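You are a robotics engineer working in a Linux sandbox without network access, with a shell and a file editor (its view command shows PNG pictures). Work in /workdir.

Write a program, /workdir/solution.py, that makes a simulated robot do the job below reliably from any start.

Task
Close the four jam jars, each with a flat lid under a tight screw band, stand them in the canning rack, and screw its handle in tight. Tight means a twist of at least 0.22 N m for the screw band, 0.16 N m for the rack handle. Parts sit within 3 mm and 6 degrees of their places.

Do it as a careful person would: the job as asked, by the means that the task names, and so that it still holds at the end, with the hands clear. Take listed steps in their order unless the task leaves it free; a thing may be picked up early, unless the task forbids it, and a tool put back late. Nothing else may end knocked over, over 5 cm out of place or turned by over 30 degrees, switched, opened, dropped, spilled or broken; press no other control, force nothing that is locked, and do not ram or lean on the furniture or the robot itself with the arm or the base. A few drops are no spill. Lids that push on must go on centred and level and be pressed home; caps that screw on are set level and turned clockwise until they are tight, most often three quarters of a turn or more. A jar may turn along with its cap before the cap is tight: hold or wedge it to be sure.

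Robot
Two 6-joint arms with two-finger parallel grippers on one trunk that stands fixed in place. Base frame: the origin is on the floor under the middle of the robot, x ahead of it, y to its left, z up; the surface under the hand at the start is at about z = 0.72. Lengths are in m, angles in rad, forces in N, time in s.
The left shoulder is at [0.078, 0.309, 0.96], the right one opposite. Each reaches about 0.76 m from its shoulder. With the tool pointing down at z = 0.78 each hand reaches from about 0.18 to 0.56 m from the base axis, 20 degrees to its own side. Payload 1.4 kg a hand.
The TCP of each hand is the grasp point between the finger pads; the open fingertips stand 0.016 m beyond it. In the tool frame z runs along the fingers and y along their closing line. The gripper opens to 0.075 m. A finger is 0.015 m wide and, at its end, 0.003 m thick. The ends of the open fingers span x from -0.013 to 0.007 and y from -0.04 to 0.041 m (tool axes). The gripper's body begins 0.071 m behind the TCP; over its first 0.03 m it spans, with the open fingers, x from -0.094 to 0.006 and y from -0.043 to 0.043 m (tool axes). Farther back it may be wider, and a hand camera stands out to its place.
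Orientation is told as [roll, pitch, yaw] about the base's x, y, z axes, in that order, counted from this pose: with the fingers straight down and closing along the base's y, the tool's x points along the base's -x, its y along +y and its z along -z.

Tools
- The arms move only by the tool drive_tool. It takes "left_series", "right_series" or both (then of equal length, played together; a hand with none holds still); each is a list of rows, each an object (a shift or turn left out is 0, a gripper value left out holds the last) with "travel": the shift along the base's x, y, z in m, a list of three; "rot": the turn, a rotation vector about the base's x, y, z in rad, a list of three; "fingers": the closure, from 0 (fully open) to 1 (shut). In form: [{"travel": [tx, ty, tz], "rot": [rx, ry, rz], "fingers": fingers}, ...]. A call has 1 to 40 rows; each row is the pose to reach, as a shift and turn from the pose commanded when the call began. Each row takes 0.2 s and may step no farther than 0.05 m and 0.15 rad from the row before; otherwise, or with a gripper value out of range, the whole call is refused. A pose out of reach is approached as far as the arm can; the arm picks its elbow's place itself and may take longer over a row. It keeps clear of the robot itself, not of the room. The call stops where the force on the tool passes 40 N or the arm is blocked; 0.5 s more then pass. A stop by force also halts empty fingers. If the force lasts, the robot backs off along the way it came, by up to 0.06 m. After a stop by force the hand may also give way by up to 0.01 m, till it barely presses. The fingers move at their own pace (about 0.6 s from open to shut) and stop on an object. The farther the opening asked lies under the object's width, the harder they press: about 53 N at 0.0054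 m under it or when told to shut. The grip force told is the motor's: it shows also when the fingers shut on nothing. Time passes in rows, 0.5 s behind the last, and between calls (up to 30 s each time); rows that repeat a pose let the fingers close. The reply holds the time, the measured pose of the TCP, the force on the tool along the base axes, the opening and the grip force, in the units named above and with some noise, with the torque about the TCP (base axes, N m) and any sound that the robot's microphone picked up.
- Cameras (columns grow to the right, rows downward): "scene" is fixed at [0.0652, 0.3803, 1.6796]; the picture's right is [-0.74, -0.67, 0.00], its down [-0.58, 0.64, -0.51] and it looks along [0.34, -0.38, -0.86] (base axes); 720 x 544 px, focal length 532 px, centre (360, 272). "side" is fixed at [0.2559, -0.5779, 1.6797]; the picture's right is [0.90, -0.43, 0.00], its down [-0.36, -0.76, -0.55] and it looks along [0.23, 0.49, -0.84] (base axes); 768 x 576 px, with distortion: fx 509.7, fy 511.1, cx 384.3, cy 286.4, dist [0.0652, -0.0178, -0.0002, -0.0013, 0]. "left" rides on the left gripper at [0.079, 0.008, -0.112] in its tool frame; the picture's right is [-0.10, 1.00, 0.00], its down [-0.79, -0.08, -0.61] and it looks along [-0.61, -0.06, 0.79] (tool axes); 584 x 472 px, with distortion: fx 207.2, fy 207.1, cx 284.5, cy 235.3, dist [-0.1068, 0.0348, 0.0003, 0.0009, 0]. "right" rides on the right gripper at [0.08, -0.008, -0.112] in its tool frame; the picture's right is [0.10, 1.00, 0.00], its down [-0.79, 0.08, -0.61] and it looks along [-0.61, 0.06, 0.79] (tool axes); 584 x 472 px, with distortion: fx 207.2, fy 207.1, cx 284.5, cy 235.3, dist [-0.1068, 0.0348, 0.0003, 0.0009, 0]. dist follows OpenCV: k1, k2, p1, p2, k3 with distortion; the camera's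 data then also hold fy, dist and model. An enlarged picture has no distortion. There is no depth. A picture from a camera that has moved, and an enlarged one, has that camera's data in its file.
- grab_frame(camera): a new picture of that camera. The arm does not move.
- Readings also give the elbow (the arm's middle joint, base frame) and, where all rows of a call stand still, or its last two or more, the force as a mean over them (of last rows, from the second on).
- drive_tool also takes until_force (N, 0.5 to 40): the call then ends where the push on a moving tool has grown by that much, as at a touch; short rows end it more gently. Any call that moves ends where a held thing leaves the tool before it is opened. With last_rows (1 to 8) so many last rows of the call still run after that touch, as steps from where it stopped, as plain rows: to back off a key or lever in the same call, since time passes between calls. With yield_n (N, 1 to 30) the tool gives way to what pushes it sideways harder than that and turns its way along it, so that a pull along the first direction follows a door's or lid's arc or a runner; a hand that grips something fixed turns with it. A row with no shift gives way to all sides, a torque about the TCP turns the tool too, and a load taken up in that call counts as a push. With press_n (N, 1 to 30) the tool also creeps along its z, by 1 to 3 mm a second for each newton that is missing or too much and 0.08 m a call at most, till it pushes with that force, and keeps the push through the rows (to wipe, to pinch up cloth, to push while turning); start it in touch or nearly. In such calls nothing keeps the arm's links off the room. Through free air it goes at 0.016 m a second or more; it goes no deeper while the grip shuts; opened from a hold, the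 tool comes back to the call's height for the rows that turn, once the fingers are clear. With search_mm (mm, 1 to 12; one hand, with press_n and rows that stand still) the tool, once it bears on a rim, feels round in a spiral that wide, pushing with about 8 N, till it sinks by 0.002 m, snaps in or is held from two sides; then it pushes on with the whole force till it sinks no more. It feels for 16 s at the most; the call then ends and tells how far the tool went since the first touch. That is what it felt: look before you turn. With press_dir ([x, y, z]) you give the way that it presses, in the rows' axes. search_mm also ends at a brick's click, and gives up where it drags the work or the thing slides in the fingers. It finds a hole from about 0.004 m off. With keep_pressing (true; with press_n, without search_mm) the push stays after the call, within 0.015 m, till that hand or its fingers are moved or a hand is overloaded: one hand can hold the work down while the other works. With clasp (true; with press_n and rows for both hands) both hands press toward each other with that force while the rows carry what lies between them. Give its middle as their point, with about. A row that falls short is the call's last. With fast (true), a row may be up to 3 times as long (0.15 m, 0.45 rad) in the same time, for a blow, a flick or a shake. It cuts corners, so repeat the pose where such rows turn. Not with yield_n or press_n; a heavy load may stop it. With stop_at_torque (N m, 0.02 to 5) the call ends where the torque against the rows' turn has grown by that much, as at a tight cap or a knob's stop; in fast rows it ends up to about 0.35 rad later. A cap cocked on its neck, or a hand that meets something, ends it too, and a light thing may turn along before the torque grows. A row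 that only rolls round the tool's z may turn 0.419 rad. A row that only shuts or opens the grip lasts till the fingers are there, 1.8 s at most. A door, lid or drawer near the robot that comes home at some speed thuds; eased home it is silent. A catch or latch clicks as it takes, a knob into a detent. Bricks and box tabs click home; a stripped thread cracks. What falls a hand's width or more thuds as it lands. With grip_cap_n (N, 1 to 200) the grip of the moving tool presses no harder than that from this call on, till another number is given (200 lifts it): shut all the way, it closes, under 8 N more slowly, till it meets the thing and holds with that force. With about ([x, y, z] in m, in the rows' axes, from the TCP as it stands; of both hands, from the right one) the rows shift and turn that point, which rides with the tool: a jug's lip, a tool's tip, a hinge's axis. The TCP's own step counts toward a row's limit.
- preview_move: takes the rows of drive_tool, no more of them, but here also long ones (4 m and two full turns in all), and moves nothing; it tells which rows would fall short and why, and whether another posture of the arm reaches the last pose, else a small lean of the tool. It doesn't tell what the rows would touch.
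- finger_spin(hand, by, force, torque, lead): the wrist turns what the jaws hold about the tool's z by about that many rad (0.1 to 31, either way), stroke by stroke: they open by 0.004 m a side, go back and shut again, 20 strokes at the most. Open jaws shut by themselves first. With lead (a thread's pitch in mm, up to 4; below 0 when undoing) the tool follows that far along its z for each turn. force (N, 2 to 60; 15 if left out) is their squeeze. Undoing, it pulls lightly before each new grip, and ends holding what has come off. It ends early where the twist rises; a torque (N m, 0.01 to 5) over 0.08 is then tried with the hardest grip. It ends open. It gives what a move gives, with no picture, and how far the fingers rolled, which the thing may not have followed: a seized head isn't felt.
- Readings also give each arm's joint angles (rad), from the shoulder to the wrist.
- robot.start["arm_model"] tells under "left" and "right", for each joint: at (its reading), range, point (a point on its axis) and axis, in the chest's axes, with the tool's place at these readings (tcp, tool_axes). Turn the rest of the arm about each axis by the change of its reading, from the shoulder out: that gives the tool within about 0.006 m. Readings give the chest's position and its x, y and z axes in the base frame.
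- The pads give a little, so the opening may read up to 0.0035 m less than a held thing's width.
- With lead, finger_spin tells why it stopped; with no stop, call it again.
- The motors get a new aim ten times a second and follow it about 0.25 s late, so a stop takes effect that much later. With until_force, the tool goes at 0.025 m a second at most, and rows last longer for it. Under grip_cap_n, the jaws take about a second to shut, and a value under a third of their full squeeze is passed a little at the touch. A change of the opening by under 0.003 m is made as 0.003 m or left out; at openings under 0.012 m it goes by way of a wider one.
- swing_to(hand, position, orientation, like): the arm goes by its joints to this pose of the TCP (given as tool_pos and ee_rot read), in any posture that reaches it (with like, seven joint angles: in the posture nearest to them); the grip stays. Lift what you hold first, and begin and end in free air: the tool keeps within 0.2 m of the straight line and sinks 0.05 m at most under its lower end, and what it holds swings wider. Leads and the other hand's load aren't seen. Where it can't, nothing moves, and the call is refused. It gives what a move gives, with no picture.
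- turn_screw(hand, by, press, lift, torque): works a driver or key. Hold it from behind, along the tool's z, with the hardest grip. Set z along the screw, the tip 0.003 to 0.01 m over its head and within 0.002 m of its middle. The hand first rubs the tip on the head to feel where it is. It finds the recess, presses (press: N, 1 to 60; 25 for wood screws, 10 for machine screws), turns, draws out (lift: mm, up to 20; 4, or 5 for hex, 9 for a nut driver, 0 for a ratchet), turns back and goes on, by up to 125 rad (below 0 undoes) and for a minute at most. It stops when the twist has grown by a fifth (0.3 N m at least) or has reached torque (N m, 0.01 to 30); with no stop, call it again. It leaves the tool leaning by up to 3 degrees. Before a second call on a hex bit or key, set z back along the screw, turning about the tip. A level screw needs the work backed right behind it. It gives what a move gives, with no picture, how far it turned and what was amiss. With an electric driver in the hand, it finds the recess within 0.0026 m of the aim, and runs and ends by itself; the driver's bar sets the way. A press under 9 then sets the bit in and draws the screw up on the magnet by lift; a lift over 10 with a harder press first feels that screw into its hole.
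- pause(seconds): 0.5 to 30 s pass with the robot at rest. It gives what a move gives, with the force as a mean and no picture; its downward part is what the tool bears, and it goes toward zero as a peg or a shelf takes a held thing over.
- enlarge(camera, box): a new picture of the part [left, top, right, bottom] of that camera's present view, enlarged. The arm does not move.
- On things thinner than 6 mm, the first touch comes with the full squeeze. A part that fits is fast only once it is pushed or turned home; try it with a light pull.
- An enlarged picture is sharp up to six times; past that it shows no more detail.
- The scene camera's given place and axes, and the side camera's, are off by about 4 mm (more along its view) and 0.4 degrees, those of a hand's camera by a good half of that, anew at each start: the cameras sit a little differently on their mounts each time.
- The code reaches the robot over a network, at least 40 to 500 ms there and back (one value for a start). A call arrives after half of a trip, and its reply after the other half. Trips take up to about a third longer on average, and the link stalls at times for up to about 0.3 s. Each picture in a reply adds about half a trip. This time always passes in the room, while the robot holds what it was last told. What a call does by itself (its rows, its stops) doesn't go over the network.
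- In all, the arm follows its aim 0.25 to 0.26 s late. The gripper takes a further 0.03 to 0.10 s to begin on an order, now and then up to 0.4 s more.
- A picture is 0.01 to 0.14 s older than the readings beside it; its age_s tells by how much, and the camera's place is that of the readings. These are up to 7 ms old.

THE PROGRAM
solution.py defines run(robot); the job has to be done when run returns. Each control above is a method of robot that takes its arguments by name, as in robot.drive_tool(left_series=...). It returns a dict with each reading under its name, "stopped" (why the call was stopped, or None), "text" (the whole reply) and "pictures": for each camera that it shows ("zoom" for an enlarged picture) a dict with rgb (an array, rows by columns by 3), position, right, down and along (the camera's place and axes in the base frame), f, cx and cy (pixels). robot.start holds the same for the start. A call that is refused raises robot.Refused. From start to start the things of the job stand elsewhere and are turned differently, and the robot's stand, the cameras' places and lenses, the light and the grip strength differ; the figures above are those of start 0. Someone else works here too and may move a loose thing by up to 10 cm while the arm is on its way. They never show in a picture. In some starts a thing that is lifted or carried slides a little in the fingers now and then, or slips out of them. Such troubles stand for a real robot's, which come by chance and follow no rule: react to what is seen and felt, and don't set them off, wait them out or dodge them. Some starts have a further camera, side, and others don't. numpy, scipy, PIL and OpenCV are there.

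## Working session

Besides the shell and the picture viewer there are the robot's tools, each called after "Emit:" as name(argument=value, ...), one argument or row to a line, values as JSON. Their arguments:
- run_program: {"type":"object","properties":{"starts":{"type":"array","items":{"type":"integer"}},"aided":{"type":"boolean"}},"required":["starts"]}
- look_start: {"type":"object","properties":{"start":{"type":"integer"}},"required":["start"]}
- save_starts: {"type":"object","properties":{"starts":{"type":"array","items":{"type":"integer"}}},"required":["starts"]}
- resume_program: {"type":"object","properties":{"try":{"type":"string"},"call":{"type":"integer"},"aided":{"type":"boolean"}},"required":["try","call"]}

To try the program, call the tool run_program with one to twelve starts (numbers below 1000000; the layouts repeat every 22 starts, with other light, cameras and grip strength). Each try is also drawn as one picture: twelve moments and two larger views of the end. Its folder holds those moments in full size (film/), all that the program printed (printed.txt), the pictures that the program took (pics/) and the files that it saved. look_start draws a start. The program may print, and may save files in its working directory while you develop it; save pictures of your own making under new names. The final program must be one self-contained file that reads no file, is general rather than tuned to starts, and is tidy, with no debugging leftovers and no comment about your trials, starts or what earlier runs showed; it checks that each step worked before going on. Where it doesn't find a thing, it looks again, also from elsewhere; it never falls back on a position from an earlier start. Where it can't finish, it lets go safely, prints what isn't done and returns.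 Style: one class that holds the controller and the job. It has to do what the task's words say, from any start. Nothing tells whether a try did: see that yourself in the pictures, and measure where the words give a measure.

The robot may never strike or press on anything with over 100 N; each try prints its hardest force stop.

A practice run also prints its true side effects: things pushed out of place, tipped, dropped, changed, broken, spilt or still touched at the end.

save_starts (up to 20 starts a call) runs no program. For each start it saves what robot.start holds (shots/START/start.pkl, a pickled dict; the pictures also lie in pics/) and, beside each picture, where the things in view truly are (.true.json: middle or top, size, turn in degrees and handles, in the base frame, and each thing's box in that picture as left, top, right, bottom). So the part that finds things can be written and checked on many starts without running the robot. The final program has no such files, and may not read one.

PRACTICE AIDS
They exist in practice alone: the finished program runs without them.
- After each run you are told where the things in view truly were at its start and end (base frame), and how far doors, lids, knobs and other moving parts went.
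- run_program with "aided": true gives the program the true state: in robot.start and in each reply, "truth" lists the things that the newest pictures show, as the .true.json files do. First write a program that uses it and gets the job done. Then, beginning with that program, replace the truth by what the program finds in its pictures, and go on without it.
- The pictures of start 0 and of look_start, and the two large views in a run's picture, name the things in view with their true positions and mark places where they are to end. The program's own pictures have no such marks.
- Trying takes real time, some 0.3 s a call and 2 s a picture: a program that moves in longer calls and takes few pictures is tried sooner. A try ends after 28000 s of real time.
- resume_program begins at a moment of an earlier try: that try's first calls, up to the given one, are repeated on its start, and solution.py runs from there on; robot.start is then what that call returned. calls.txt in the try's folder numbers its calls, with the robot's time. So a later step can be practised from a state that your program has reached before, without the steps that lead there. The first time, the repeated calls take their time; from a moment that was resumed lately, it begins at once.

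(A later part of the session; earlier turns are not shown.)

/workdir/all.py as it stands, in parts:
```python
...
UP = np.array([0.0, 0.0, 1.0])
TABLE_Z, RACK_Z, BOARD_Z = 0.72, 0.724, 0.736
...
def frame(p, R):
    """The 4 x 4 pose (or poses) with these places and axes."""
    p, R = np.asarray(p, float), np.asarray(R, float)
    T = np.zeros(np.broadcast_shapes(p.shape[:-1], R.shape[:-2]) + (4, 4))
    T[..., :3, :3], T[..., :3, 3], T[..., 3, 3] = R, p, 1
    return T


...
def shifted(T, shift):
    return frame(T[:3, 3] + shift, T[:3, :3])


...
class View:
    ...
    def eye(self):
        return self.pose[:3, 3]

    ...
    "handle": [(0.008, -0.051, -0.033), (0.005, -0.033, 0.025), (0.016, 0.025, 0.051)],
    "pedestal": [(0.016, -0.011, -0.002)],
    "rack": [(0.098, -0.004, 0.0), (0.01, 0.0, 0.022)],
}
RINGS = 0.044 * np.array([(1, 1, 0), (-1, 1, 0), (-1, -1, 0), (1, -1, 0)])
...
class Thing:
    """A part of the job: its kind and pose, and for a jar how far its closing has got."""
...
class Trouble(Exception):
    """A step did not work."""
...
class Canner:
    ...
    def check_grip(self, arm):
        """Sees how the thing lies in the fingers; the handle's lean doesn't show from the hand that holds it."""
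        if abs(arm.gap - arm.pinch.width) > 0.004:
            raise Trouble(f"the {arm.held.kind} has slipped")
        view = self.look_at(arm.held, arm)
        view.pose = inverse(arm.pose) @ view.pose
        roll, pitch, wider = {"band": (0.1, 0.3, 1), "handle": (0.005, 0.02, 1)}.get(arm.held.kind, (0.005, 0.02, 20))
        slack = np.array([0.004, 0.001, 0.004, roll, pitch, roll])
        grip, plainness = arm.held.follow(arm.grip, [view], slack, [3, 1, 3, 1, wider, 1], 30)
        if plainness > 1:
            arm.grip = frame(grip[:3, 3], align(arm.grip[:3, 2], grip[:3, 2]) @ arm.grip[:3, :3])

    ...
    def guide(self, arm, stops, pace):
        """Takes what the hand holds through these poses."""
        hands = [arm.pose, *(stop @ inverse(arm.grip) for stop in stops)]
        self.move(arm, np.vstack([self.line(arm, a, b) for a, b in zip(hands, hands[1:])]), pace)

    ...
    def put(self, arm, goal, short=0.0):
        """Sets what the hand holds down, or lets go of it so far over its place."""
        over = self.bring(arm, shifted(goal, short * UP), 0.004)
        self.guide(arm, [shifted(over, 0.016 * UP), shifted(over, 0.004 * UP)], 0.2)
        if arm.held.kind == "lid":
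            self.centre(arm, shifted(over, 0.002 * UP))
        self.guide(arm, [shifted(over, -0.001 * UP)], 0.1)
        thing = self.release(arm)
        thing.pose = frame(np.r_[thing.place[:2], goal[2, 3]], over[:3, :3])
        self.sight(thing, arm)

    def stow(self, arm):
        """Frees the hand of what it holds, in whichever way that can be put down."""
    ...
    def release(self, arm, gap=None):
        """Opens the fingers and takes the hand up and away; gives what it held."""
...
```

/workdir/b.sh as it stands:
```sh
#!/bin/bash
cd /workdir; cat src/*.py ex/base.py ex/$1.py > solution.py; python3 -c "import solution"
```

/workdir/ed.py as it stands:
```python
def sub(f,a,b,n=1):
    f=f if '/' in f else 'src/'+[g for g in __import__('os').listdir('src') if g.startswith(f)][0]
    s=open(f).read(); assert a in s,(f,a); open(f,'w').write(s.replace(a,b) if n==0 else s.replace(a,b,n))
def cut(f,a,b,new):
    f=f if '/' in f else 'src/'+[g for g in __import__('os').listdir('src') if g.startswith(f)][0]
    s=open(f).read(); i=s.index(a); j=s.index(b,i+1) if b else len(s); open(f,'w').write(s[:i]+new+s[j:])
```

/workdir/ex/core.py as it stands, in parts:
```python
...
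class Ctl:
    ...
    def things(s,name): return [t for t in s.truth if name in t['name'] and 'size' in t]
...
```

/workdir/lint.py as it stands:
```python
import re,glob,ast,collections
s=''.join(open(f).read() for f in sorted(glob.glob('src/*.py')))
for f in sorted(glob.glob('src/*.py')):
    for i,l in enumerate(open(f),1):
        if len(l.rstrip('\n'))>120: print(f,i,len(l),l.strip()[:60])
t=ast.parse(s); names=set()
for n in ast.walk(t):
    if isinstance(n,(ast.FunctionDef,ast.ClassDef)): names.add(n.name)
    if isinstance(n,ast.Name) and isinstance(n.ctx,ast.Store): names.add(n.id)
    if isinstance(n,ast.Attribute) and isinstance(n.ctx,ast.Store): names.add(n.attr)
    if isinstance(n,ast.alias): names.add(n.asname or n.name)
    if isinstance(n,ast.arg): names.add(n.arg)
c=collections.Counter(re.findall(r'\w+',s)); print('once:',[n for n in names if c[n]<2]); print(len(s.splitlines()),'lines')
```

```bash
cd /workdir && cat src/e_z_find.py; cat ex/base.py | head -150
```

```text
# ---------------------------------------------------------------- finding things

AREA, MARGIN, CELL = np.array([[0.22, -0.62], [0.8, 0.38]]), 0.08, 0.003
# a way to rest: the least and most height of the middle, the least and most tilt, and how unlikely it is
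Rest = namedtuple("Rest", "low high least most odd", defaults=(0, 0, 0))
# how a thing is looked for: its kind and stage, how far along its axis its blob lies, the steps in colour that
# make the blob, as (inner radius, outer radius, cue), and its ways to rest
Form = namedtuple("Form", "kind stage height steps rests")
RING = [(0.014, 0.024, cue(light=-1.5)), (0.024, 0.036, STEEL), (0.012, 0.036, STEEL)]
DISC = [(0.016, 0.032, 1.2 * BRASS), (0.008, 0.032, 1.2 * BRASS)]
CAP = [(0.014, 0.025, BRASS), (0.024, 0.036, STEEL)]
RED, BALL = [(0.016, 0.044, cue(red=1.0, light=-0.35))], [(0.007, 0.024, KNOB)]
STANDING = [Rest(0.753, 0.753), Rest(0.769, 0.769)]
FALLEN = [Rest(0.7475, 0.7475, 1.57, 1.57, 0.1), Rest(0.7635, 0.7635, 1.57, 1.57, 0.1),
          Rest(0.747, 0.77, 0.2, 1.9, 0.2), Rest(0.753, 0.757, np.pi, np.pi, 0.3)]
FORMS = [Form("jar", BANDED, 0.037, CAP, [Rest(0.75, 0.756), Rest(0.766, 0.772)]),
         Form("jar", BANDED, 0.0, RED, FALLEN), Form("jar", LIDDED, 0.035, DISC, STANDING),
         Form("jar", BARE, 0.0, RED, STANDING + FALLEN),
         Form("band", BARE, 0.007, RING, [Rest(0.727, 0.727), Rest(0.743, 0.743), Rest(0.73, 0.75, 0.1, 0.7, 0.15),
                                          Rest(0.785, 0.797, 0, 0.5, 0.15)]),
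         Form("lid", BARE, 0.0, DISC, [Rest(0.722, 0.722), Rest(0.738, 0.738), Rest(0.747, 0.747),
                                       Rest(0.725, 0.749, 0, 0.6, 0.3), Rest(0.785, 0.79, 0, 0.2, 0.15)]),
         Form("handle", BARE, 0.038, BALL, [Rest(0.73, 0.752, 1.35, 1.55, 0.1), Rest(0.73, 0.752, 1.2, 1.85, 0.15),
                                            Rest(0.762, 0.785, 0.1, 0.9, 0.2)])]


def leads(form, view):
    """Places where the view shows a blob of this form, with their strengths."""
    x, y = np.meshgrid(*(np.arange(a - MARGIN, b + MARGIN, CELL) for a, b in AREA.T), indexing="ij")
    places = np.stack([x, y, form.rests[0].high + 0.004 + form.height * (not form.rests[0].most) + 0 * x], -1)
    pixels = view.project(places)[0]
    across = view.pose[:3, :2].T if form.steps is RED or form.steps is BALL else np.eye(3)[:2]
    slopes = np.stack([view.project(places + 0.01 * way)[0] - pixels for way in across], -1) / 0.01
    strength = np.zeros(x.shape, np.float32)
    for inner, outer, colour in form.steps:
        level = np.where(view.clear, view.features @ colour[:4], np.nan).astype(np.float32)
        for way in heading(AROUND[::3])[:, :2]:
            step = slopes[..., 0] * way[0] + slopes[..., 1] * way[1]
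            inside, outside = (view.read(level, pixels + r * step)[..., 0] for r in (inner, outer))
            strength += np.nan_to_num(np.clip(inside - outside, -0.3, 1)) / (16 * len(form.steps))
    strength = cv2.GaussianBlur(strength, (0, 0), form.steps[0][0] / CELL / (2 if form.steps is RED else 20))
    peaks = (strength > 0.3) & (strength >= cv2.dilate(strength, np.ones((13, 13))))
    return list(zip(strength[peaks], places[peaks]))


def resting_poses(form, rest, place, eye, spread):
    """Poses in one way of resting in which the blob of a form would be seen near a place.

    A lying jar's label may leave only the jam at its bottom in view.
    """
    random, (low, high, least, most, _) = np.random.default_rng(0), rest
    count = (700 if 0 < most < np.pi else 150) * (3 if spread > 0.015 else 1)
    turns = rot(random.uniform(least, most, (count, 1)) * heading(random.uniform(0, 2 * np.pi, count)))
    labelled = spread > 0.015 and 0 < most < np.pi
    blob = turns[:, :, 2] * (form.height - labelled * random.uniform(0, 0.018, (count, 1)))
    sight = (place - eye) / (place - eye)[2]
    places = place + sight * (random.uniform(low, high, count) + blob[:, 2] - place[2])[:, None] - blob
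    return places + random.uniform(-spread, spread, places.shape) * [1, 1, 0], turns


def best_views(views, place, count=3):
    """The views that show a place largest, each from another standpoint."""
    chosen, round_it = [], place + 0.02 * SIDES
    for view in sorted(views, key=lambda view: dist(view.eye, place) / view.f / unit(view.eye - place)[2]):
        if view.shows(view.project(round_it)[0]).sum() > 2 and all(dist(view.eye, v.eye) > 0.02 for v in chosen):
            chosen.append(view)
    return chosen[:count]


def unrest(thing, known):
    """How far a thing would hang in the air, lack something to lean on, or stick in the table or in what is known."""
    corners = carry(thing.pose, thing.corners())
    gaps = np.sort([np.min(corners[:, 2]) - TABLE_Z, *(other.distance(corners).min() for other in known)])
    flattest, most = {"jar": (0.1, 0.003), "handle": (0.4, 0.015)}.get(thing.kind, (1, 0))
    lacking = min(gaps[1] - 0.004, most) if flattest < abs(thing.axis[2]) < 0.99 else 0
    return max(gaps[0] - (0.012 if thing.kind == "lid" else 0.004), -0.004 - gaps[0], lacking, 0)


def explain(form, views, known, place, eye, spread):
    """The thing of this form that best explains a blob, as (plainness, thing)."""
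    options = []
    for rest in form.rests:
        places, turns = resting_poses(form, rest, place, eye, spread)
        thing = Thing(form.kind, frame(places[0], turns[0]), form.stage)
        lean, tilted = min(rest.most - rest.least, 0.05) + 1e-4, 0 < rest.most < np.pi
        slack = [0.007, 0.007, 0.0005 + (rest.high - rest.low) / 10, lean, lean, 0.1 if tilted else 1e-4]
        thing.pose, plainness = thing.match(places, turns, views, slack, 0.004, 4 if tilted else 1)
        if tilted:
            thing.pose, plainness = thing.either_way(thing.pose, plainness, views, slack)
        outside = dist(thing.place[:2], np.clip(thing.place[:2], *AREA))
        options.append((plainness - rest.odd - 60 * unrest(thing, known) - 12 * outside, thing))
        if form.steps is RED and len(options) == 2 and max(options, key=first)[0] > 1.75:
            break
    return max(options, key=first)


def find(form, views, known, most):
    """What looks like this form at its most telling blobs, as (plainness, thing)."""
    found, tried = [], []
    spread = 0.018 if form.steps is RED else 0.5 * form.steps[0][0] + 0.003
    blobs = [(strength, place, view.eye) for view in views for strength, place in leads(form, view)]
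    for _, place, eye in sorted(blobs, key=first, reverse=True):
        showing, sight = best_views(views, place), unit(place - eye)
        if len(found) == most or not showing or any(dist(np.cross(sight, at - place)) < near for at, near in tried):
            continue
        best = explain(form, showing, known, place, eye, spread)
        blob = carry(best[1].pose, form.height * UP)
        if best[0] > 0.6 and (best[0] < 1.5 or not best[1].upright):
            showing = best_views(views, blob) or showing
            again = explain(form, showing, known, blob, eye, 0.002 if best[0] > 1.2 else spread)
            best = max(best, again, key=first)
        tried += [(place, 0.024), (carry(best[1].pose, form.height * UP), 0.024)] if best[0] > 1.2 else [(place, 0.015)]
        found.append(best)
    return found


def find_board(known, views):
    """A board's pose: the known one, unless another in its neighbourhood fits the views clearly better."""
    slack, guess = [0.03, 0.03, 1e-4, 1e-4, 1e-4, 0.2], frame(known[:3, 3], np.eye(3))
    top = board_outline(SIDES[:0], cue(grey=1.8, light=0.8))
    rough, _ = search(top, *scatter(guess, [0.11, 0.11, 0, 0, 0, 0.7], 3000), views, slack, 0.012, 6)
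    options = []
    for view in best_views(views, rough[:3, 3]):
        outline = board_outline(SIDES[SIDES @ carry(inverse(rough), view.eye) > 0.2], cue(0, 0, 0.6, 0.3, 1.2))
        options += [search(outline, *scatter(rough, [0.02, 0.02, 0, 0, 0, 0.02], 600), [view], slack, 0.002),
                    (known, judge(outline, known, [view]) + 0.15)]
    return max(options, key=itemgetter(1), default=[known])[0]


import pickle, time, traceback
_match = Thing.match
def _m(self, *a, **k):
    r = _match(self, *a, **k); Thing.last = max(getattr(Thing, 'last', 0), r[1]); Thing.latest = r[1]; return r
Thing.match = _m
def mm(v): return ' '.join('%.1f' % x for x in np.asarray(v)*1e3)
class X(Canner):
    """The real program, with a log of what it sees beside the truth."""
    def __init__(self, robot):
        self.log, self.data, self.shots, self.f, self.notes = [], [], [], open('log.txt', 'w'), []
        super().__init__(Counter(robot))
    off = np.zeros(3)
    def say(self, *a): print(self.robot.calls, *a, file=self.f, flush=True)
    def note(self, s): self.say('!!', s); self.notes.append('%d %s' % (self.robot.calls, s))
    def call(self, control, **a):
        r = super().call(control, **a); self.clock = r['clock']
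        self.log.append((control, {k: v[-1] if 'series' in k else v for k, v in a.items()}, r['stopped'], r['text'], [(x.joints.copy(), x.pose, x.force, x.torque, x.gap, x.command) for x in self.arms], self.robot.calls))
        if r['stopped']: self.say('   stop', r['stopped'][:70])
        return r
    def look(self, source, place, size, bare=False):
        v = super().look(source, place, size, bare)
        if v: self.shots.append(dict(index=self.robot.zooms-1, call=self.robot.calls, pose=v.pose, name=getattr(source, 'name', source), hulls=[h for a in self.arms for h in a.hulls()[:3 if a is source else None]]))
        return v
    def tr(self, kind, place):
        k = 'canning' if kind == 'rack' else kind; T = [t for t in self.robot.seen if 'size' in t and k in t['name'] and ('board' in t['name']) == (k == 'board')]
        return min(T, key=lambda t: dist(t['centre'], place)) if T else None
    def versus(self, th, pose):
        t = self.tr(th.kind, pose[:3, 3])
        if not t: return '?'
        d = pose[:3, 3]-t['centre']-self.off; s = 'err ' + mm(d[:2] if th.kind in ('rack', 'board') else d)
        if t['tilt'] or pose[2, 2] < .9995: s += ' tilt %.0f/%d' % (np.degrees(between(pose[:3, 2], UP)), t['tilt'])
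        for k in ('lid', 'band')[:th.stage] if th.kind == 'jar' else ('jar',) if th.kind in ('lid', 'band') else ('rack',) if th.kind == 'handle' else ():
            o = self.tr(k, t['centre'])
            if o and dist(o['centre'], t['centre']) < .08: s += ' | %s %s' % (k, mm(np.subtract(o['centre'], t['centre']))) + ' t%d' % o['tilt']*(o['tilt'] > 0)
        return s
    def record(self, tag, th, arm, guess):
        others = [(o.kind, o.stage, self.pose_of(o)) for o in self.things if o is not th]
        self.data.append(dict(tag=tag, kind=th and th.kind, stage=th and th.stage, views=self.shots, tool=arm and arm.pose, gap=arm and arm.gap, held=arm and arm.held and (arm.held.kind, arm.grip), guess=guess, found=th and self.pose_of(th), cap=th and th.cap, others=others, T=self.robot.seen, call=self.robot.calls))
    def fresh(self): self.shots, self.robot.seen, Thing.last = [], [], 0
    def sight(self, th, arm):
        self.fresh(); g = th.pose
        try: super().sight(th, arm)
        finally: self.record('sight', th, arm, g); self.say('   sight', th.kind, th.stage or '', '%.1f' % Thing.last, 'v%d' % len(self.shots), 'moved', mm(th.place-g[:3, 3]), 'cap %.1f' % (th.cap*1e3)*(th.stage == 2), self.versus(th, th.pose))
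    def check_grip(self, arm):
        self.fresh(); g = arm.grip; th = arm.held
        try: super().check_grip(arm)
        finally: self.record('held', th, arm, arm.pose @ g); self.say('   grip', th.kind, th.stage or '', '%.1f' % Thing.last, 'slid', mm((arm.grip-g)[:3, 3]), '%.1fdeg' % np.degrees(between(g[:3, 2], arm.grip[:3, 2])), self.versus(th, arm.pose @ arm.grip))
    def survey(self):
        self.fresh(); t0 = time.process_time(); old = list(self.things); super().survey(); self.record('survey', None, None, None)
        self.say('survey', len(self.shots), 'views %ds' % (time.process_time()-t0), 'missing', [self.missing(k) for k in LOOSE])
        off = self.off[:2]
        for th in self.things:
            t = self.tr(th.kind, th.place)
            if th.kind != 'pedestal' and th.kind != 'board' and th not in old and len(old) > 3 or th.kind not in ('board', 'pedestal') and t and dist(t['centre'][:2]+off, th.place[:2]) > .008: self.say('   ', 'new' if th not in old else 'old', th.kind, th.stage or '', th.place.round(3), self.versus(th, self.pose_of(th)))
    def prepare(self):
        self.fresh(); super().prepare(); self.say('prepared', self.versus(self.rack, self.rack.pose), [(len(a.sightings), a.calibrate().max().round(1)) for a in self.arms]); t = self.tr('rack', self.rack.place); self.off = (self.rack.place-t['centre'])*[1, 1, 0] if t else self.off
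    def strain(self, arm, twist):
        P = arm.pose; T = super().strain(arm, twist); o = self.other(arm); ax = (arm.pose @ arm.grip)[:3, 2]
        self.say('   strain %.0fdeg %.2f %.2f' % (np.degrees(rotvec(arm.pose[:3, :3] @ P[:3, :3].T) @ ax), T, o.torque @ ax)); return T
    def lag(self, arm, q):
        r = Canner.lag(arm, q); self.lags.append('%.1f' % np.degrees(r)); return r
    def turn(self, arm, seat, by, *a):
        P = arm.pose; self.lags = []; r = super().turn(arm, seat, by, *a); self.say('   turn %.0f' % np.degrees(by), r, 'tilt %.0f' % np.degrees(between(P[:3, 2], -UP)), ' '.join(self.lags), 'T %.2f' % arm.torque[2]); return r
    def gauge(self, arm):
        self.fresh(); g = arm.grip; th = arm.held
        try: return super().gauge(arm)
        finally:
            self.record('gauge', th, arm, arm.pose @ g); H, R, P = self.tr('handle', arm.place), self.tr('rack', arm.place), arm.pose @ arm.grip
            self.say('   gauge v%d' % len(self.shots), '%.1f' % getattr(Thing, 'latest', 0), 'foot', mm(carry(P, th.foot)-self.rack.place), 'moved', mm(carry(P, th.foot)-carry(arm.pose @ g, th.foot)), 'tilt %.1f/%s' % (np.degrees(between(P[:3, 2], UP)), H and H['tilt']), 'relerr', H and R and mm(P[:3, 3]-self.rack.place*[1, 1, 0]-H['centre']+np.multiply(R['centre'], [1, 1, 0])))
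    def settle(self, arm, pose, point, within):
        n = self.robot.calls; r = super().settle(arm, pose, point, within); self.settles.append((self.robot.calls-n, r, within[0], arm.load))
        if self.robot.calls-n > 5 or r > .003: self.say('   settle', self.robot.calls-n, '%.1f' % (r*1e3), arm.place.round(2))
        return r
    settles = []
    def thread(self, arm, jar):
        n = self.robot.calls
        try: super().thread(arm, jar)
        finally: self.say('   thread %d calls' % (self.robot.calls-n), mm((arm.pose @ arm.grip)[:3, 3]-jar.place))
    def grasp(self, arm, th, hand):
        try: super().grasp(arm, th, hand)
        finally: self.say('   grasp', arm.name, th.kind, th.place.round(3), 'gap %.1f' % (arm.gap*1e3), 'lean %.0f' % np.degrees(between(hand[:3, 2], -UP)), 'to axis %.0f' % np.degrees(np.arctan2(*-(inverse(hand) @ th.pose)[[0, 2], 2])))
    def insert(self, arm, goal, rise, sink, *a):
        n = len(self.log)
        try: return super().insert(arm, goal, rise, sink, *a)
        finally: self.say('   insert', mm([((e[4][self.arms.index(arm)][1] @ arm.grip)[2, 3]-goal[2, 3]) for e in self.log[n:]]))
    def holds(self, arm):
        z = arm.place[2]; r = super().holds(arm); self.say('   holds', r, 'rise %.1f' % ((arm.place[2]-z)*1e3), 'F %.1f' % arm.force[2]); return r
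    def next_step(self):
        self.checkpoint(); self.say('step', self.clock, [(j.stage+j.tight) for j in self.parts('jar')])
        try: super().next_step()
        except Trouble as e: self.note('%s @%s' % (str(e)[:50], '/'.join(f.name for f in traceback.extract_tb(e.__traceback__)[2:] if f.name not in ('move', 'glide'))[:60])); raise
    def save(self):
        pickle.dump(dict(log=self.log, settles=self.settles), open('state.pkl', 'wb')); pickle.dump(self.data, open('data.pkl', 'wb'))
    def checkpoint(self, name=None):
        pickle.dump(dict(calls=self.robot.calls, arms=[{**a.__dict__, 'pinch': a.pinch and tuple(a.pinch), 'held': a.held and self.things.index(a.held)} for a in self.arms], scene=self.scene, off=self.off,
            things=[t.__dict__ for t in self.things], cameras={k: {**c, 'rgb': np.zeros(c['rgb'].shape[:2]+(0,))} for k, c in self.cameras.items()}), open('ck_%s.pkl' % (name or '%04d' % self.robot.calls), 'wb'))
    def restore(self, path):
        d = pickle.load(open(path, 'rb')); self.cameras = d['cameras']; self.off = d.get('off', self.off); self.scene = d['scene'] if 'scene' in d else d['fixed']['scene'] @ camera_pose(self.cameras['scene']); self.things = [Thing(None, None) for t in d['things']]; self.robot.calls = d['calls']; self.clock = 0
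        for t, v in zip(self.things, d['things']):
            t.__dict__.update(v)
            if t.stage == 3: t.stage, t.tight, t.cap = BANDED, True, BAND_SEAT
        self.rack = self.parts('rack')[0]; self.arms = [Arm('left', 1), Arm('right', -1)]
        for a, v in zip(self.arms, d['arms']):
            a.__dict__.update(v); a.pinch = a.pinch and Pinch(*a.pinch); a.held = None if a.held is None else self.things[a.held]; a.ready = True
    def go(self):
        import io, contextlib
        try:
            with contextlib.redirect_stdout(io.StringIO()) as out: left = self.work()
            print('LEFT', left, 'calls', self.robot.calls, 'cpu %d' % time.process_time(), 'troubles', out.getvalue().count('\n'), '; '.join(n.split('@')[0] for n in self.notes[:6]))
        finally: self.save()

class Counter:
    def __init__(s, robot): s.r = robot; s.calls = s.zooms = 0; s.seen = []; s.start = robot.start if 'left' in robot.start.get('pictures', {}) else pickle.load(open('/workdir/shots/0/start.pkl', 'rb')); s.Refused = robot.Refused
    def __getattr__(s, k):
        def f(**a):
            r = getattr(s.r, k)(**a); s.calls += 1; s.zooms += k == 'enlarge'
            if k == 'enlarge': s.seen = [t for t in s.seen if t not in r.get('truth', [])]+r.get('truth', [])
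            return r
        return f
```

```bash
cd /workdir && cp -r src src_c15a && python3 - <<'E'
from ed import *
sub('e_w','''    "pedestal": [(0.016, -0.011, -0.002)],
''','''    "pedestal": [(0.016, -0.011, -0.002)],
    "clutter": [(0.02, 0.0, 0.002)],
''')
sub('i_p','''        self.guide(arm, [shifted(over, -0.001 * UP)], 0.1)
        thing = self.release(arm)
''','''        self.guide(arm, [shifted(over, -0.001 * UP)], 0.1)
        if (arm.pose @ arm.grip)[2, 3] > over[2, 3] + 0.008:
            self.things.append(Thing("clutter", frame(np.r_[over[:2, 3], TABLE_Z], np.eye(3))))
            raise Trouble(f"something lies where the {arm.held.kind} is to go")
        thing = self.release(arm)
''')
sub('h_s','''        """Sees how the thing lies in the fingers; the handle's lean doesn't show from the hand that holds it."""''','''        """Sees how the thing lies in the fingers; a band may have tipped in them."""''')
sub('h_s','''        roll, pitch, wider = {"band": (0.1, 0.3, 1), "handle": (0.005, 0.02, 1)}.get(arm.held.kind, (0.005, 0.02, 20))
''','''        roll, pitch = (0.1, 0.3) if arm.held.kind == "band" else (0.005, 0.02)
''')
sub('h_s','[3, 1, 3, 1, wider, 1], 30)','[3, 1, 3, 1, 1, 1], 30)')
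E
grep -h "turned in the fingers" runs/03[89]_*/log.txt | head; grep -h "grip band" runs/03[89]_*/log.txt | awk '{for(i=1;i<=NF;i++) if($i ~ /deg$/){v=$i; sub(/deg/,"",v); if(v+0>6) print}}' | head -30
```

```text
563 !! the jar has turned in the fingers @bench/put/bring
```

```bash
cd /workdir && cat src/a_geom.py src/b_see.py src/c_shapes.py | head -330
```

```text
"""Closes four jam jars, stands them in the canning rack and screws in the rack's handle."""
from collections import namedtuple
from contextlib import suppress
from copy import copy
from functools import partial
from itertools import product
from operator import itemgetter

import cv2
import numpy as np
from scipy.optimize import least_squares
from scipy.spatial import ConvexHull
from scipy.spatial.transform import Rotation

UP = np.array([0.0, 0.0, 1.0])
TABLE_Z, RACK_Z, BOARD_Z = 0.72, 0.724, 0.736
first = itemgetter(0)


# ---------------------------------------------------------------- geometry

def unit(v):
    v = np.asarray(v, float)
    return v / np.maximum(np.linalg.norm(v, axis=-1, keepdims=True), 1e-12)


def dist(a, b=0.0):
    return float(np.linalg.norm(np.subtract(a, b)))


def rot(v):
    return Rotation.from_rotvec(np.reshape(v, (-1, 3))).as_matrix().reshape(np.shape(v) + (3,))


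def rotvec(R):
    return Rotation.from_matrix(np.reshape(R, (-1, 3, 3))).as_rotvec().reshape(np.shape(R)[:-1])


def euler(order, *angles):
    angles = np.stack(np.broadcast_arrays(*angles), -1)
    return Rotation.from_euler(order, angles.reshape(-1, 3)).as_matrix().reshape(angles.shape + (3,))


def heading(angle):
    return np.stack([np.cos(angle), np.sin(angle), np.zeros_like(angle)], -1)


def between(a, b):
    """The angle between two unit vectors."""
    return float(np.arccos(np.clip(np.dot(a, b), -1, 1)))


def align(a, b):
    """The shortest turn that takes unit vector a to unit vector b."""
    return rot(unit(np.cross(a, b) + 1e-9 * np.cross(a, [0.6, 0.8, 0.0])) * between(a, b))


def frame(p, R):
    """The 4 x 4 pose (or poses) with these places and axes."""
    p, R = np.asarray(p, float), np.asarray(R, float)
    T = np.zeros(np.broadcast_shapes(p.shape[:-1], R.shape[:-2]) + (4, 4))
    T[..., :3, :3], T[..., :3, 3], T[..., 3, 3] = R, p, 1
    return T


def inverse(T):
    return np.linalg.inv(T)


def carry(T, points):
    return np.asarray(points) @ T[:3, :3].T + T[:3, 3]


def shifted(T, shift):
    return frame(T[:3, 3] + shift, T[:3, :3])


def turned(T, turn, about):
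    R = rot(turn)
    return frame(about + R @ (T[:3, 3] - about), R @ T[:3, :3])


# ---------------------------------------------------------------- seeing

class View:
    """A distortion-free picture, its camera's pose and its colour features."""

    def __init__(self, picture, pose=None):
        self.pose = camera_pose(picture) if pose is None else pose
        self.f, self.middle = picture["f"], np.array([picture["cx"], picture["cy"]])
        self.logs = np.log(cv2.GaussianBlur(picture["rgb"].astype(np.float32), (0, 0), 0.7) + 10)
        self.size = np.array(self.logs.shape[1::-1])
        r, g, b = np.moveaxis(self.logs, -1, 0)
        red, gold = (r - g) - 0.5 * (g - b), (g - b) - 1.5 * (r - g)
        red, gold = (np.maximum(a - np.clip(np.median(a[::8, ::8]), -0.3, 0.4), 0) for a in (red, gold))
        self.features = np.dstack([np.log1p(3 * red), gold, b - r, (r + g + b) / 3])
        self.clear = np.zeros(self.logs.shape[:2], np.uint8)
        self.clear[2:-2, 2:-2] = 1

    @property
    def eye(self):
        return self.pose[:3, 3]

    def project(self, points):
        """The pixel places and depths of points."""
        local = (points - self.eye) @ self.pose[:3, :3]
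        depth = np.maximum(local[..., 2], 1e-3)
        return self.middle + self.f * local[..., :2] / depth[..., None], depth

    def shows(self, pixels):
        column, row = np.moveaxis(np.clip(pixels, 0, self.size - 1).astype(int), -1, 0)
        return self.clear[row, column] > 0

    def cover(self, points):
        """Leaves out what lies behind the convex body with these corners."""
        pixels, depths = self.project(points)
        if depths.min() > 0.01:
            cv2.fillConvexPoly(self.clear, cv2.convexHull(np.clip(pixels, -20000, 20000).astype(np.int32)), 0)

    def without(self, hulls):
        """A copy that leaves out what lies behind these convex bodies."""
        view = copy(self)
        view.clear = self.clear.copy()
        for hull in hulls:
            view.cover(hull)
        return view

    def read(self, image, pixels):
        grid = (pixels - 0.5).astype(np.float32).reshape(-1, pixels.shape[-2], 2)
        values = cv2.remap(image, grid, None, cv2.INTER_LINEAR, borderMode=cv2.BORDER_REPLICATE)
        return values.reshape(pixels.shape[:-1] + (-1,))


def camera_pose(picture):
    axes = np.column_stack([picture["right"], picture["down"], picture["along"]])
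    return frame(picture["position"], Rotation.from_matrix(axes).as_matrix())


def cue(red=0.0, gold=0.0, grey=0.0, light=0.0, any_step=0.0):
    """Weights that make the step in the features across an edge (inside less outside) about 1."""
    return np.array([red, gold, grey, light, any_step])


def sharpness(inside, outside):
    """How unlike two colours are, from 0 to 1."""
    step = np.linalg.norm(inside - outside, axis=-1)
    return step / (step + 0.25)


class Shape:
    """A round part: the outline of a stack of cylinders and the circles on their faces.

    cylinders: (radius, bottom, top, cue); circles: (radius, height, cue, weight);
    glass: cylinders that hide nothing, as (radius, bottom, top, cue, weight);
    jam: how much of its contrast is lost where it shows no red jam.
    """

    enough = 0.7

    def __init__(self, cylinders, circles=(), glass=(), jam=0.0, pitch=0.004):
        self.solids, self.jam = np.array([c[:3] for c in cylinders]), jam
        rows = []
        for r, low, high, colour, weight in [(*c, 1.0) for c in cylinders if c[3] is not None] + list(glass):
            rows += [(r, h, a, 0, 1, (low + high) / 2, weight, *colour)
                     for h in (low, high) for a in self.spread(r, pitch)]
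            count = int((high - low) / pitch)
            rows += [(r, h, 0, side, 1, h, weight, *colour) for side in (-1, 1)
                     for h in low + (np.arange(count) + 0.5) * (high - low) / max(count, 1)]
        for r, h, colour, weight in circles:
            rows += [(r, h, a, 0, 0, h, weight, *colour) for a in self.spread(r, pitch)]
        rows = np.array(rows)
        self.r, self.h, self.angle, self.side, self.outline, self.core, self.weight = rows.T[:7]
        self.cues = rows[:, 7:]

    @staticmethod
    def spread(radius, pitch):
        count = max(8, int(2 * np.pi * radius / pitch))
        return (np.arange(count) + 0.5) * 2 * np.pi / count

    def edges(self, places, turns, eye):
        """For each pose: edge points, their outward directions across the line of sight, weights."""
        axis = turns[:, :, 2]
        height = np.sum((eye - places) * axis, -1, keepdims=True)
        radial = eye - places - height * axis
        reach = np.linalg.norm(radial, axis=-1, keepdims=True) + 1e-9
        near = unit(radial + 1e-9 * turns[:, :, 0])
        angle = self.angle + self.side * np.arccos(np.minimum(self.r / reach, 1))
        cos, sin = np.cos(angle), np.sin(angle)
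        local = np.stack([self.r * cos, self.r * sin, self.h + 0 * cos], -1)
        sight = np.stack([reach, 0 * reach, height], -1) - local
        along = np.where(self.side[:, None] == 0, np.stack([-sin, cos, 0 * cos], -1), UP)
        out = unit(np.cross(sight, along))
        out *= np.sign(np.sum(out * (local - self.core[:, None] * UP), -1, keepdims=True))
        weight = self.weight * ((self.side == 0) | (reach > self.r)) * ~self.hidden(local, sight)
        weight = weight * np.linalg.norm(np.cross(unit(sight), along), axis=-1)
        axes = np.stack([near, np.cross(axis, near), axis], 1)
        return places[:, None] + local @ axes, out @ axes, weight

    def hidden(self, local, sight):
        hidden = np.zeros(local.shape[:-1], bool)
        rise = np.where(np.abs(sight[..., 2]) < 1e-9, 1e-9, sight[..., 2])
        flat, run = local[..., :2], sight[..., :2]
        nearest = -np.sum(flat * run, -1) / (np.sum(run * run, -1) + 1e-12)
        for r, low, high in self.solids:
            a, b = (low + 1e-4 - local[..., 2]) / rise, (high - 1e-4 - local[..., 2]) / rise
            start, end = np.minimum(a, b), np.maximum(a, b)
            start = np.where(self.outline > 0, start, np.maximum(start, 0))
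            gap = np.linalg.norm(flat + run * np.clip(nearest, start, end)[..., None], axis=-1)
            hidden |= (start < end) & (gap < r - 5e-5)
        return hidden


class Pattern:
    """Edges that are fixed on a thing, given as outlines with the direction of their outside."""

    jam = 0.0

    def __init__(self, starts, ends, outs, colour, count=1, enough=0.7):
        starts, ends, self.enough = np.array(starts), np.array(ends), enough
        shares = (np.arange(count) + 0.5)[:, None, None] / count
        self.points = (starts + shares * (ends - starts)).reshape(-1, 3)
        self.alongs, self.outs = np.tile(ends - starts, (count, 1)), np.tile(outs, (count, 1))
        self.cues = np.tile(colour, (len(self.points), 1))

    def edges(self, places, turns, eye):
        axes = turns.transpose(0, 2, 1)
        points = places[:, None] + self.points @ axes
        out = unit(np.cross(eye - points, self.alongs @ axes))
        out *= np.sign(np.sum(out * (self.outs @ axes), -1, keepdims=True))
        return points, out, np.ones(points.shape[:2])


def contrast(shape, places, turns, view, width):
    """How plainly the edges of each pose show (up to 1), and which share of them is in view."""
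    points, out, weight = shape.edges(places, turns, view.eye)
    inner, outer = view.project(points - width * out)[0], view.project(points + width * out)[0]
    step = np.sum((view.read(view.features, inner) - view.read(view.features, outer)) * shape.cues[:, :4], -1)
    if shape.cues[:, 4].any():
        along = (outer - inner)[..., ::-1] * [0.5, -0.5]
        samples = [view.read(view.logs, pixels) for pixels in (inner, outer, inner - along, inner + along)]
        step += shape.cues[:, 4] * (sharpness(*samples[:2]) - sharpness(*samples[2:]))
    seen = weight * view.shows(inner) * view.shows(outer)
    total = seen.sum(-1) + 1e-9
    score = np.sum(seen * np.clip(step, -0.5, 1), -1) / total
    if shape.jam:
        pixels = view.project(places[:, None] + FILLING @ turns.transpose(0, 2, 1))[0]
        red = np.clip((view.read(view.features, pixels)[..., :2] - [0.3, 0.15]) / [0.3, 0.1], 0, 1) @ [1, -3]
        shown = view.shows(pixels)
        score *= np.clip((np.sum(red * shown, -1) + 0.5) / (0.2 * shown.sum(-1) + 0.5), 1 - shape.jam, 1)
    return score, total / np.maximum(weight.sum(-1), 20)


def edge_equations(shape, pose, view, width):
    """Normal equations for the shift and turn that bring the shape's edges onto those seen."""
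    points, out, weight = (a[0] for a in shape.edges(pose[None, :3, 3], pose[None, :3, :3], view.eye))
    keep = weight >= min(weight.max(), 1e-9)
    points, out, weight, cues = points[keep], out[keep], weight[keep], shape.cues[keep]
    width = max(width, 2.5 * dist(pose[:3, 3], view.eye) / view.f)
    offsets = np.linspace(-1.6, 1.6, 17) * width
    pixels = view.project(points[:, None] + offsets[:, None] * out[:, None])[0]
    level = np.sum(view.read(view.features, pixels) * cues[:, None, :4], -1)
    logs = view.read(view.logs, pixels)
    colours = np.exp(logs)
    drop = np.maximum(level[:, :-2] - level[:, 2:] + cues[:, 4:] * sharpness(logs[:, :-2], logs[:, 2:]), 0)
    drop *= np.exp(-0.5 * (offsets[1:-1] / width) ** 2)
    mass = drop * np.linalg.norm(colours[:, :-2] - colours[:, 2:], axis=-1) + 1e-9
    mass /= mass.sum(1, keepdims=True)
    miss = mass @ offsets[1:-1]
    spread = mass @ offsets[1:-1] ** 2 - miss ** 2
    weight = weight * view.shows(pixels).all(1) * np.clip(2.5 * drop.max(1), 0, 1) ** 2
    weight = weight / (1 + (miss / (0.5 * width)) ** 2) / (spread + (0.3 * width) ** 2)
    rows = np.hstack([out, np.cross(points - pose[:3, 3], out)])
    return rows.T @ (weight[:, None] * rows), rows.T @ (weight * miss)


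def fit(shape, pose, views, prior, slack, widths=(0.003, 0.002, 0.001, 0.0005)):
    """Draws a pose onto the edges in the views; slack is how far it may stray from the prior."""
    stiffness = np.diag(1 / np.square(slack))
    for width in np.repeat(widths, 3):
        normal = stiffness.copy()
        pull = stiffness @ np.r_[prior[:3, 3] - pose[:3, 3], rotvec(prior[:3, :3] @ pose[:3, :3].T)]
        for view in views:
            A, b = edge_equations(shape, pose, view, width)
            normal, pull = normal + A, pull + b
        step = np.linalg.solve(normal, pull)
        pose = frame(pose[:3, 3] + step[:3], rot(step[3:]) @ pose[:3, :3])
    return pose


def judge(shape, pose, views):
    """The contrast of one pose, as a mean over the views by how much of it each shows.

    As cameras disagree a little, each of several views may shift the pose by a few millimetres.
    """
    found = []
    for view in views:
        own = fit(shape, pose, [view], pose, [0.0004] * 3 + [1e-3] * 3, (0.002, 0.0007)) if len(views) > 1 else pose
        width = max(0.001, 1.5 * dist(pose[:3, 3], view.eye) / view.f)
        found.append(contrast(shape, own[None, :3, 3], own[None, :3, :3], view, width))
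    score, share = np.array(found)[..., 0].T
    return float(score @ share / max(share.sum(), shape.enough))


def scatter(pose, slack, count):
    """Poses drawn at random round one."""
    noise = np.random.default_rng(count).uniform(-1, 1, (count, 6)) * slack
    noise[0] = 0
    return pose[:3, 3] + noise[:, :3], rot(noise[:, 3:]) @ pose[:3, :3]


def search(shape, places, turns, views, slack, width=0.003, tries=4, stay=0.0):
    """Refines the most promising of many poses; gives the best one and its contrast.

    With stay, the first pose is expected: each metre away from it counts as so much less contrast.
    """
    scores = np.where(np.arange(len(places)), 0, stay)
    for view in views:
        score, share = contrast(shape, places, turns, view, width)
        scores = scores + score * np.minimum(1, share / shape.enough)
    starts = [frame(places[i], turns[i]) for i in np.argsort(-scores)[:tries]]
    poses = [fit(shape, start, views, start, slack, np.geomspace(width, 0.0005, 4)) for start in starts]
    found = [(pose, judge(shape, pose, views)) for pose in poses]
    return max(found, key=lambda item: item[1] - stay * dist(item[0][:3, 3], places[0]))


JAM, BRASS, STEEL = cue(red=1.0, gold=1.5, light=-0.7, any_step=0.8), cue(gold=1.8), cue(grey=2.5)
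HOLE, KNOB, EDGE = cue(grey=-0.8, light=-0.6), cue(grey=1.4, light=-0.45), cue(any_step=1.0)
METAL, OPENING, BLACK = 0.6 * STEEL + EDGE, 0.5 * HOLE + EDGE, cue(grey=0.7, light=-0.7) + EDGE / 2
JAM_BODY = [(0.0256, -0.027, 0.0148, JAM), (0.0235, 0.0148, 0.0172, None), (0.0214, 0.0172, 0.025, JAM)]
GLASS = (0.0277, -0.031, 0.0155, cue(red=0.4, light=-0.6) + EDGE, 0.4)
```

```bash
cd /workdir && cat src/d_arm.py
```

```text
# ---------------------------------------------------------------- the arms

OPEN = 0.075
DOWN = np.diag([-1.0, 1.0, -1.0])
UPPER_ARM, FOREARM, FOREARM_BEND, WRIST = 0.264, 0.25224, 0.2402, 0.074
WRIST_TO_TCP = np.array([0.044, 0.0, 0.1662])
JOINT_RANGE = np.array([[-1.4, 1.4], [-1.536, 2.059], [0.48, 3.054], [-1.536, 1.536], [0.035, 3.107],
                        [-2.059, 2.059]])
JOINT_DRAG = np.radians([0.15, 0.7, 0.35, 0.4, 0.4, 0.2])
JOINT_STIFFNESS = np.array([80.0, 80.0, 80.0, 10.0, 10.0, 10.0])
CREEPING = np.array([0, 0, 0, 1, 1, 1])
JOINT_PLAY = np.radians([0.14, 0.05, 0.01, 0.01, 0.07, 0.05])
# the robot's own beam, trunk and arm posts: how far they reach to the front, the sides and the top
ROBOT_BODY = ((0.178, 0.5, 0.86), (0.165, 0.13, 2.0), (0.125, 0.37, 1.1))


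def closure(gap):
    return float(np.clip(1 - gap / OPEN, 0, 1))


def hand_turn(bearing, tilt, spin=0.0):
    """The hand's axes when it points down, spun about itself and then tilted toward a bearing."""
    return euler("ZYZ", bearing, -tilt, spin) @ DOWN


def hand_balls(gap):
    """Balls (x, y, z, radius) that fill the fingers, the palm, the wrist and the camera."""
    rungs = ((14.5, -3.5, 3), (8, -11, 4), (0, -19, 5.5), (-10, -28, 7), (-20, -37, 10), (-33, -60, 16),
             (-46, -84, 22))
    balls = [(x, side * (500 * gap + thick / 2), z, thick / 2) for z, back, thick in rungs
             for x in np.linspace(back, 6 - thick / 2, 3) for side in (-1, 1)]
    balls += [(x, y, -63, 12) for x in (-83, -44, -5) for y in (-45, -15, 15, 45)]
    balls += [(-44, 0, -100, 30), (-44, 0, -135, 30), (-44, 0, -166, 40), (45, 0, -115, 12), (88, 0, -119, 17)]
    return np.array(balls) / 1000


def box(*spans):
    return np.stack(np.meshgrid(*spans), -1).reshape(-1, 3)


def hand_hulls(gap):
    """The corners of the two fingers, the palm, the wrist and the camera's bracket."""
    finger = np.vstack([box((back, 7.5), (-0.7, thick), z)
                        for z, back, thick in ((17, -6, 4), (-20, -44, 11), (-46, -96, 24))]) + [0, 500 * gap, 0]
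    return [hull / 1000 for hull in (finger, finger * [1, -1, 1], box((-96, 7), (-66, 66), (-50, -75)),
                                     box((-80, -8), (-40, 40), (-75, -210)), box((-10, 110), (-28, 28), (-95, -145)))]


class Arm:
    """One arm's kinematics, and how its true pose differs from what its motors tell.

    The errors are the joints' zero points, the shoulder's place and lean, the camera's place
    and lean on the hand, and the links' sag; they are estimated from sightings of the rack.
    """

    USUAL = np.r_[np.zeros(9), np.radians([0, -1, 0]), np.zeros(6), np.radians([0.4, 0.5, -0.2, 0.2, 0.5, 0.45])]
    DOUBT = np.r_[np.radians([1.5, 1, 1, 3, 2.5, 3]), 0.015, 0.012, 0.004, np.radians([0.25, 0.3, 0.1]),
                  0.003, 0.002, 0.003, np.radians([0.2] * 3), np.radians([0.1, 0.4, 0.4, 0.1, 0.15, 0.1])]

    extent = 0.2

    def __init__(self, name, side):
        self.name, self.side = name, side
        self.shoulder = np.array([0.06, 0.3 * side, 0.96])
        self.usual, self.doubt, self.errors = self.USUAL.copy(), self.DOUBT.copy(), self.USUAL.copy()
        self.sightings, self.ready = [], False
        self.joints, self.play, self.gap = None, np.zeros(6), OPEN
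        self.command, self.bend, self.straining = None, np.zeros(6), False
        self.held, self.pinch, self.grip = None, None, None

    def forward(self, q):
        """The pose that the readings tell at joint angles q."""
        swing, shoulder, elbow, wrist, tip, roll = np.moveaxis(q, -1, 0)
        forearm, lean = shoulder + elbow - FOREARM_BEND, np.pi - shoulder - elbow - wrist
        out = 0.02 + UPPER_ARM * np.sin(shoulder) + FOREARM * np.sin(forearm) + WRIST * np.sin(lean)
        up = UPPER_ARM * np.cos(shoulder) + FOREARM * np.cos(forearm) - WRIST * np.cos(lean)
        R = euler("ZYX", -self.side * swing, -lean, self.side * (tip - np.pi / 2))
        R = R @ rot(self.side * roll[..., None] * UP) @ DOWN
        wrist_place = out[..., None] * heading(-self.side * swing) + up[..., None] * UP
        return frame(self.shoulder + wrist_place + R @ WRIST_TO_TCP, R)

    def backward(self, T):
        """The joint angles at which the readings tell pose T; the elbow is straight if it is too far."""
        x, z = T[..., :3, 0], T[..., :3, 2]
        wrist_place = T[..., :3, 3] - T[..., :3, :3] @ WRIST_TO_TCP - self.shoulder
        bearing = np.arctan2(wrist_place[..., 1], wrist_place[..., 0])
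        outward, across = heading(bearing), heading(bearing + np.pi / 2)
        aside = np.sum(z * across, -1)
        link = unit(z - aside[..., None] * across)
        joint = wrist_place - WRIST * link
        out, up = np.sum(joint * outward, -1) - 0.02, joint[..., 2]
        bend = np.arccos(np.clip((out ** 2 + up ** 2 - UPPER_ARM ** 2 - FOREARM ** 2)
                                 / (2 * UPPER_ARM * FOREARM), -1, 1))
        shoulder = np.arctan2(out, up) - np.arctan2(FOREARM * np.sin(bend), UPPER_ARM + FOREARM * np.cos(bend))
        lean = np.arctan2(np.sum(link * outward, -1), -link[..., 2])
        pivot = np.cross(link, across)
        roll = np.arctan2(np.sum(x * np.cross(z, pivot), -1), -np.sum(x * pivot, -1))
        elbow = bend + FOREARM_BEND
        return np.stack([-self.side * bearing, shoulder, elbow, np.pi - lean - shoulder - elbow,
                         np.pi / 2 + self.side * np.arcsin(np.clip(aside, -1, 1)), self.side * roll], -1)

    def joint_errors(self, q, errors):
        _, shoulder, elbow, wrist, tip, _ = np.moveaxis(q, -1, 0)
        forearm, lean = np.sin(shoulder + elbow - FOREARM_BEND), np.sin(shoulder + elbow + wrist)
        k, zero = errors[18:], 0 * lean
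        return errors[:6] + np.stack([zero, k[0] * np.sin(shoulder) + k[1] * forearm,
                                      k[2] * forearm + k[3] * lean, k[4] * lean, k[5] * np.cos(tip), zero], -1)

    def base(self, errors):
        R = rot(errors[9:12])
        return frame(errors[6:9] + self.shoulder - R @ self.shoulder, R)

    def pose_at(self, q, errors=None):
        """The hand's true pose at joint readings q."""
        errors = self.errors if errors is None else errors
        return self.base(errors) @ self.forward(q + self.joint_errors(q, errors))

    def joints_for(self, T):
        """The joint readings at which the hand truly has pose T."""
        q = self.backward(inverse(self.base(self.errors)) @ T)
        return q - self.joint_errors(q - self.errors[:6], self.errors)

    def mount(self, errors=None):
        errors = self.errors if errors is None else errors
        return frame(errors[12:15], rot(errors[15:18]))

    def room(self, q):
        """How far the joints truly stay from the nearest end of their ranges at these readings."""
        q = q + self.errors[:6]
        return np.minimum(q - JOINT_RANGE[:, 0], JOINT_RANGE[:, 1] - q).min(-1)

    @staticmethod
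    def steadiness(q):
        """How finely the hand can be placed, up to 1: an arm that is nearly straight moves in jerks."""
        return np.clip((q[..., 2] - 0.35) / 0.75, 0, 1) ** 2

    def body_room(self, q):
        """How far the hand stays from the robot's own body at these joint angles."""
        poses, balls = self.forward(q), hand_balls(OPEN)
        x, y, z = (poses[..., k, 3:] + poses[..., k, :3] @ balls[:, :3].T for k in range(3))
        outside = np.min([np.max([x - front, np.abs(y) - side, z - top], 0) for front, side, top in ROBOT_BODY], 0)
        return (outside - balls[:, 3]).min(-1)

    def feasible(self, path):
        """As much of a path of joint angles as the arm can follow from where it is."""
        able = np.cumprod((self.room(path) > 0.04) & (self.body_room(path) > -0.005)) > 0
        return path[able] if able.any() else self.joints[None]

    @property
    def pose(self):
        return self.pose_at(self.joints + self.play)

    @property
    def place(self):
        return self.pose[:3, 3]

    @property
    def load(self):
        """The weight that the motors don't make up for."""
        return 2.1 if self.held and self.held.kind == "jar" else 0.4

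    def distance(self, points):
        """How far points lie outside the hand."""
        balls = hand_balls(self.gap)
        local = carry(inverse(self.pose), points)
        squares = np.sum(local ** 2, -1)[..., None] - 2 * local @ balls[:, :3].T + np.sum(balls[:, :3] ** 2, 1)
        return (np.sqrt(np.abs(squares)) - balls[:, 3]).min(-1)

    def hulls(self):
        """The corners of the convex pieces of the hand and then of the links."""
        swing, shoulder, elbow = self.joints[:3]
        angles = np.array([np.pi / 2, shoulder, shoulder + elbow - FOREARM_BEND])[:, None]
        links = np.sin(angles) * heading(-self.side * swing) + np.cos(angles) * UP
        joints = self.shoulder + np.cumsum(links * [[0.02], [UPPER_ARM], [FOREARM]], 0)
        joints = np.vstack([joints, carry(self.pose, -WRIST_TO_TCP)])[:, None] + box(*[(-0.045, 0.045)] * 3)
        return [carry(self.pose, hull) for hull in hand_hulls(self.gap)] + list(np.hstack([joints[:-1], joints[1:]]))

    def bearing(self, place):
        return float(np.arctan2(place[1] - self.shoulder[1], place[0] - self.shoulder[0]))

    def read(self, reply):
        """Takes on the readings; the tool's place, which is told more finely, sharpens the joint angles."""
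        joints = np.delete(reply[self.name + "_joint angles"], 2)
        places = self.forward(joints + 1e-4 * np.eye(7, 6))[:, :3, 3]
        slopes = (places[:6] - places[6]) / 1e-4
        miss = reply[self.name + "_tool_pos"] - places[6]
        joints += slopes @ np.linalg.solve(slopes.T @ slopes + 0.02 * np.eye(3), miss)
        if self.joints is not None:
            self.play = np.clip(self.play - (joints - self.joints), -JOINT_PLAY, JOINT_PLAY)
        self.joints, self.gap = joints, reply[self.name + "_finger_gap"]
        self.force = np.array(reply[self.name + "_ft_force"])
        self.torque = np.array(reply[self.name + "_ft_torque"])

    def leads(self, path):
        """How far the command has to be ahead along a path of joint angles to make up for friction."""
        lead, leads = np.clip(self.command - self.joints - self.bend, -2.5 * JOINT_DRAG, 2.5 * JOINT_DRAG), []
        for step in np.diff(path, axis=0, prepend=[self.joints]):
            way = np.sign(step)
            lead = lead + way * np.clip(JOINT_DRAG - way * lead, 0, 8 * np.abs(step))
            leads.append(lead)
        return np.array(leads)

    def bends(self, q, push, twist):
        """How far the command has to be ahead of the soft joints to push down and to twist what is held."""
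        poses = self.pose_at(q[..., None, :] + 1e-4 * np.eye(7, 6))
        heights = poses[..., 2, :] @ [0, 0, 0.01, 1]
        work = push * (heights[..., 6:] - heights[..., :6])
        if twist:
            turns = rotvec(poses[..., 6:, :3, :3].swapaxes(-1, -2) @ poses[..., :6, :3, :3])
            work = work - twist * turns @ self.grip[:3, 2]
        return work / 1e-4 / JOINT_STIFFNESS

    def calibrate(self):
        """Fits the errors to the sightings; gives how far each of them is then still off."""
        joints, seen, truly = (np.array(a) for a in zip(*self.sightings))

        def misses(errors):
            found = self.pose_at(joints, errors) @ self.mount(errors) @ seen
            turn = rotvec(found[:, :3, :3] @ truly[:, :3, :3].transpose(0, 2, 1))
            return np.hstack([(found[:, :3, 3] - truly[:, :3, 3]) / 0.0006, turn / np.radians(0.1)])

        best = least_squares(lambda x: np.r_[misses(self.usual + x * self.doubt).ravel(), x],
                             (self.errors - self.usual) / self.doubt)
        self.errors = self.usual + best.x * self.doubt
        return np.abs(misses(self.errors)).max(1)
```

```bash
cd /workdir && export OMP_NUM_THREADS=1 && python3 lint.py; ./b.sh go && (timeout 560 python3 mock.py 0 5 2>&1 | tail -8)
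```

```text
once: []
2057 lines
r [(167, 32, '56/43'), (90, 34, '62/46')] stroke 20 == mock 0 [] calls 526 clock 1197 cpu 12
r [(108, 32, '60/40'), (178, 32, '60/42')] stroke 20 == mock 5 [] calls 516 clock 1196 cpu 14
```

```bash
cd /workdir && cat src/*.py > solution.py && python3 -c "import solution" && cp solution.py pure_v1.py && cp -r src src_c15b && wc solution.py && grep -n "open(\|pickle\|truth" solution.py
```

```text
  2057  13295 106861 solution.py
```

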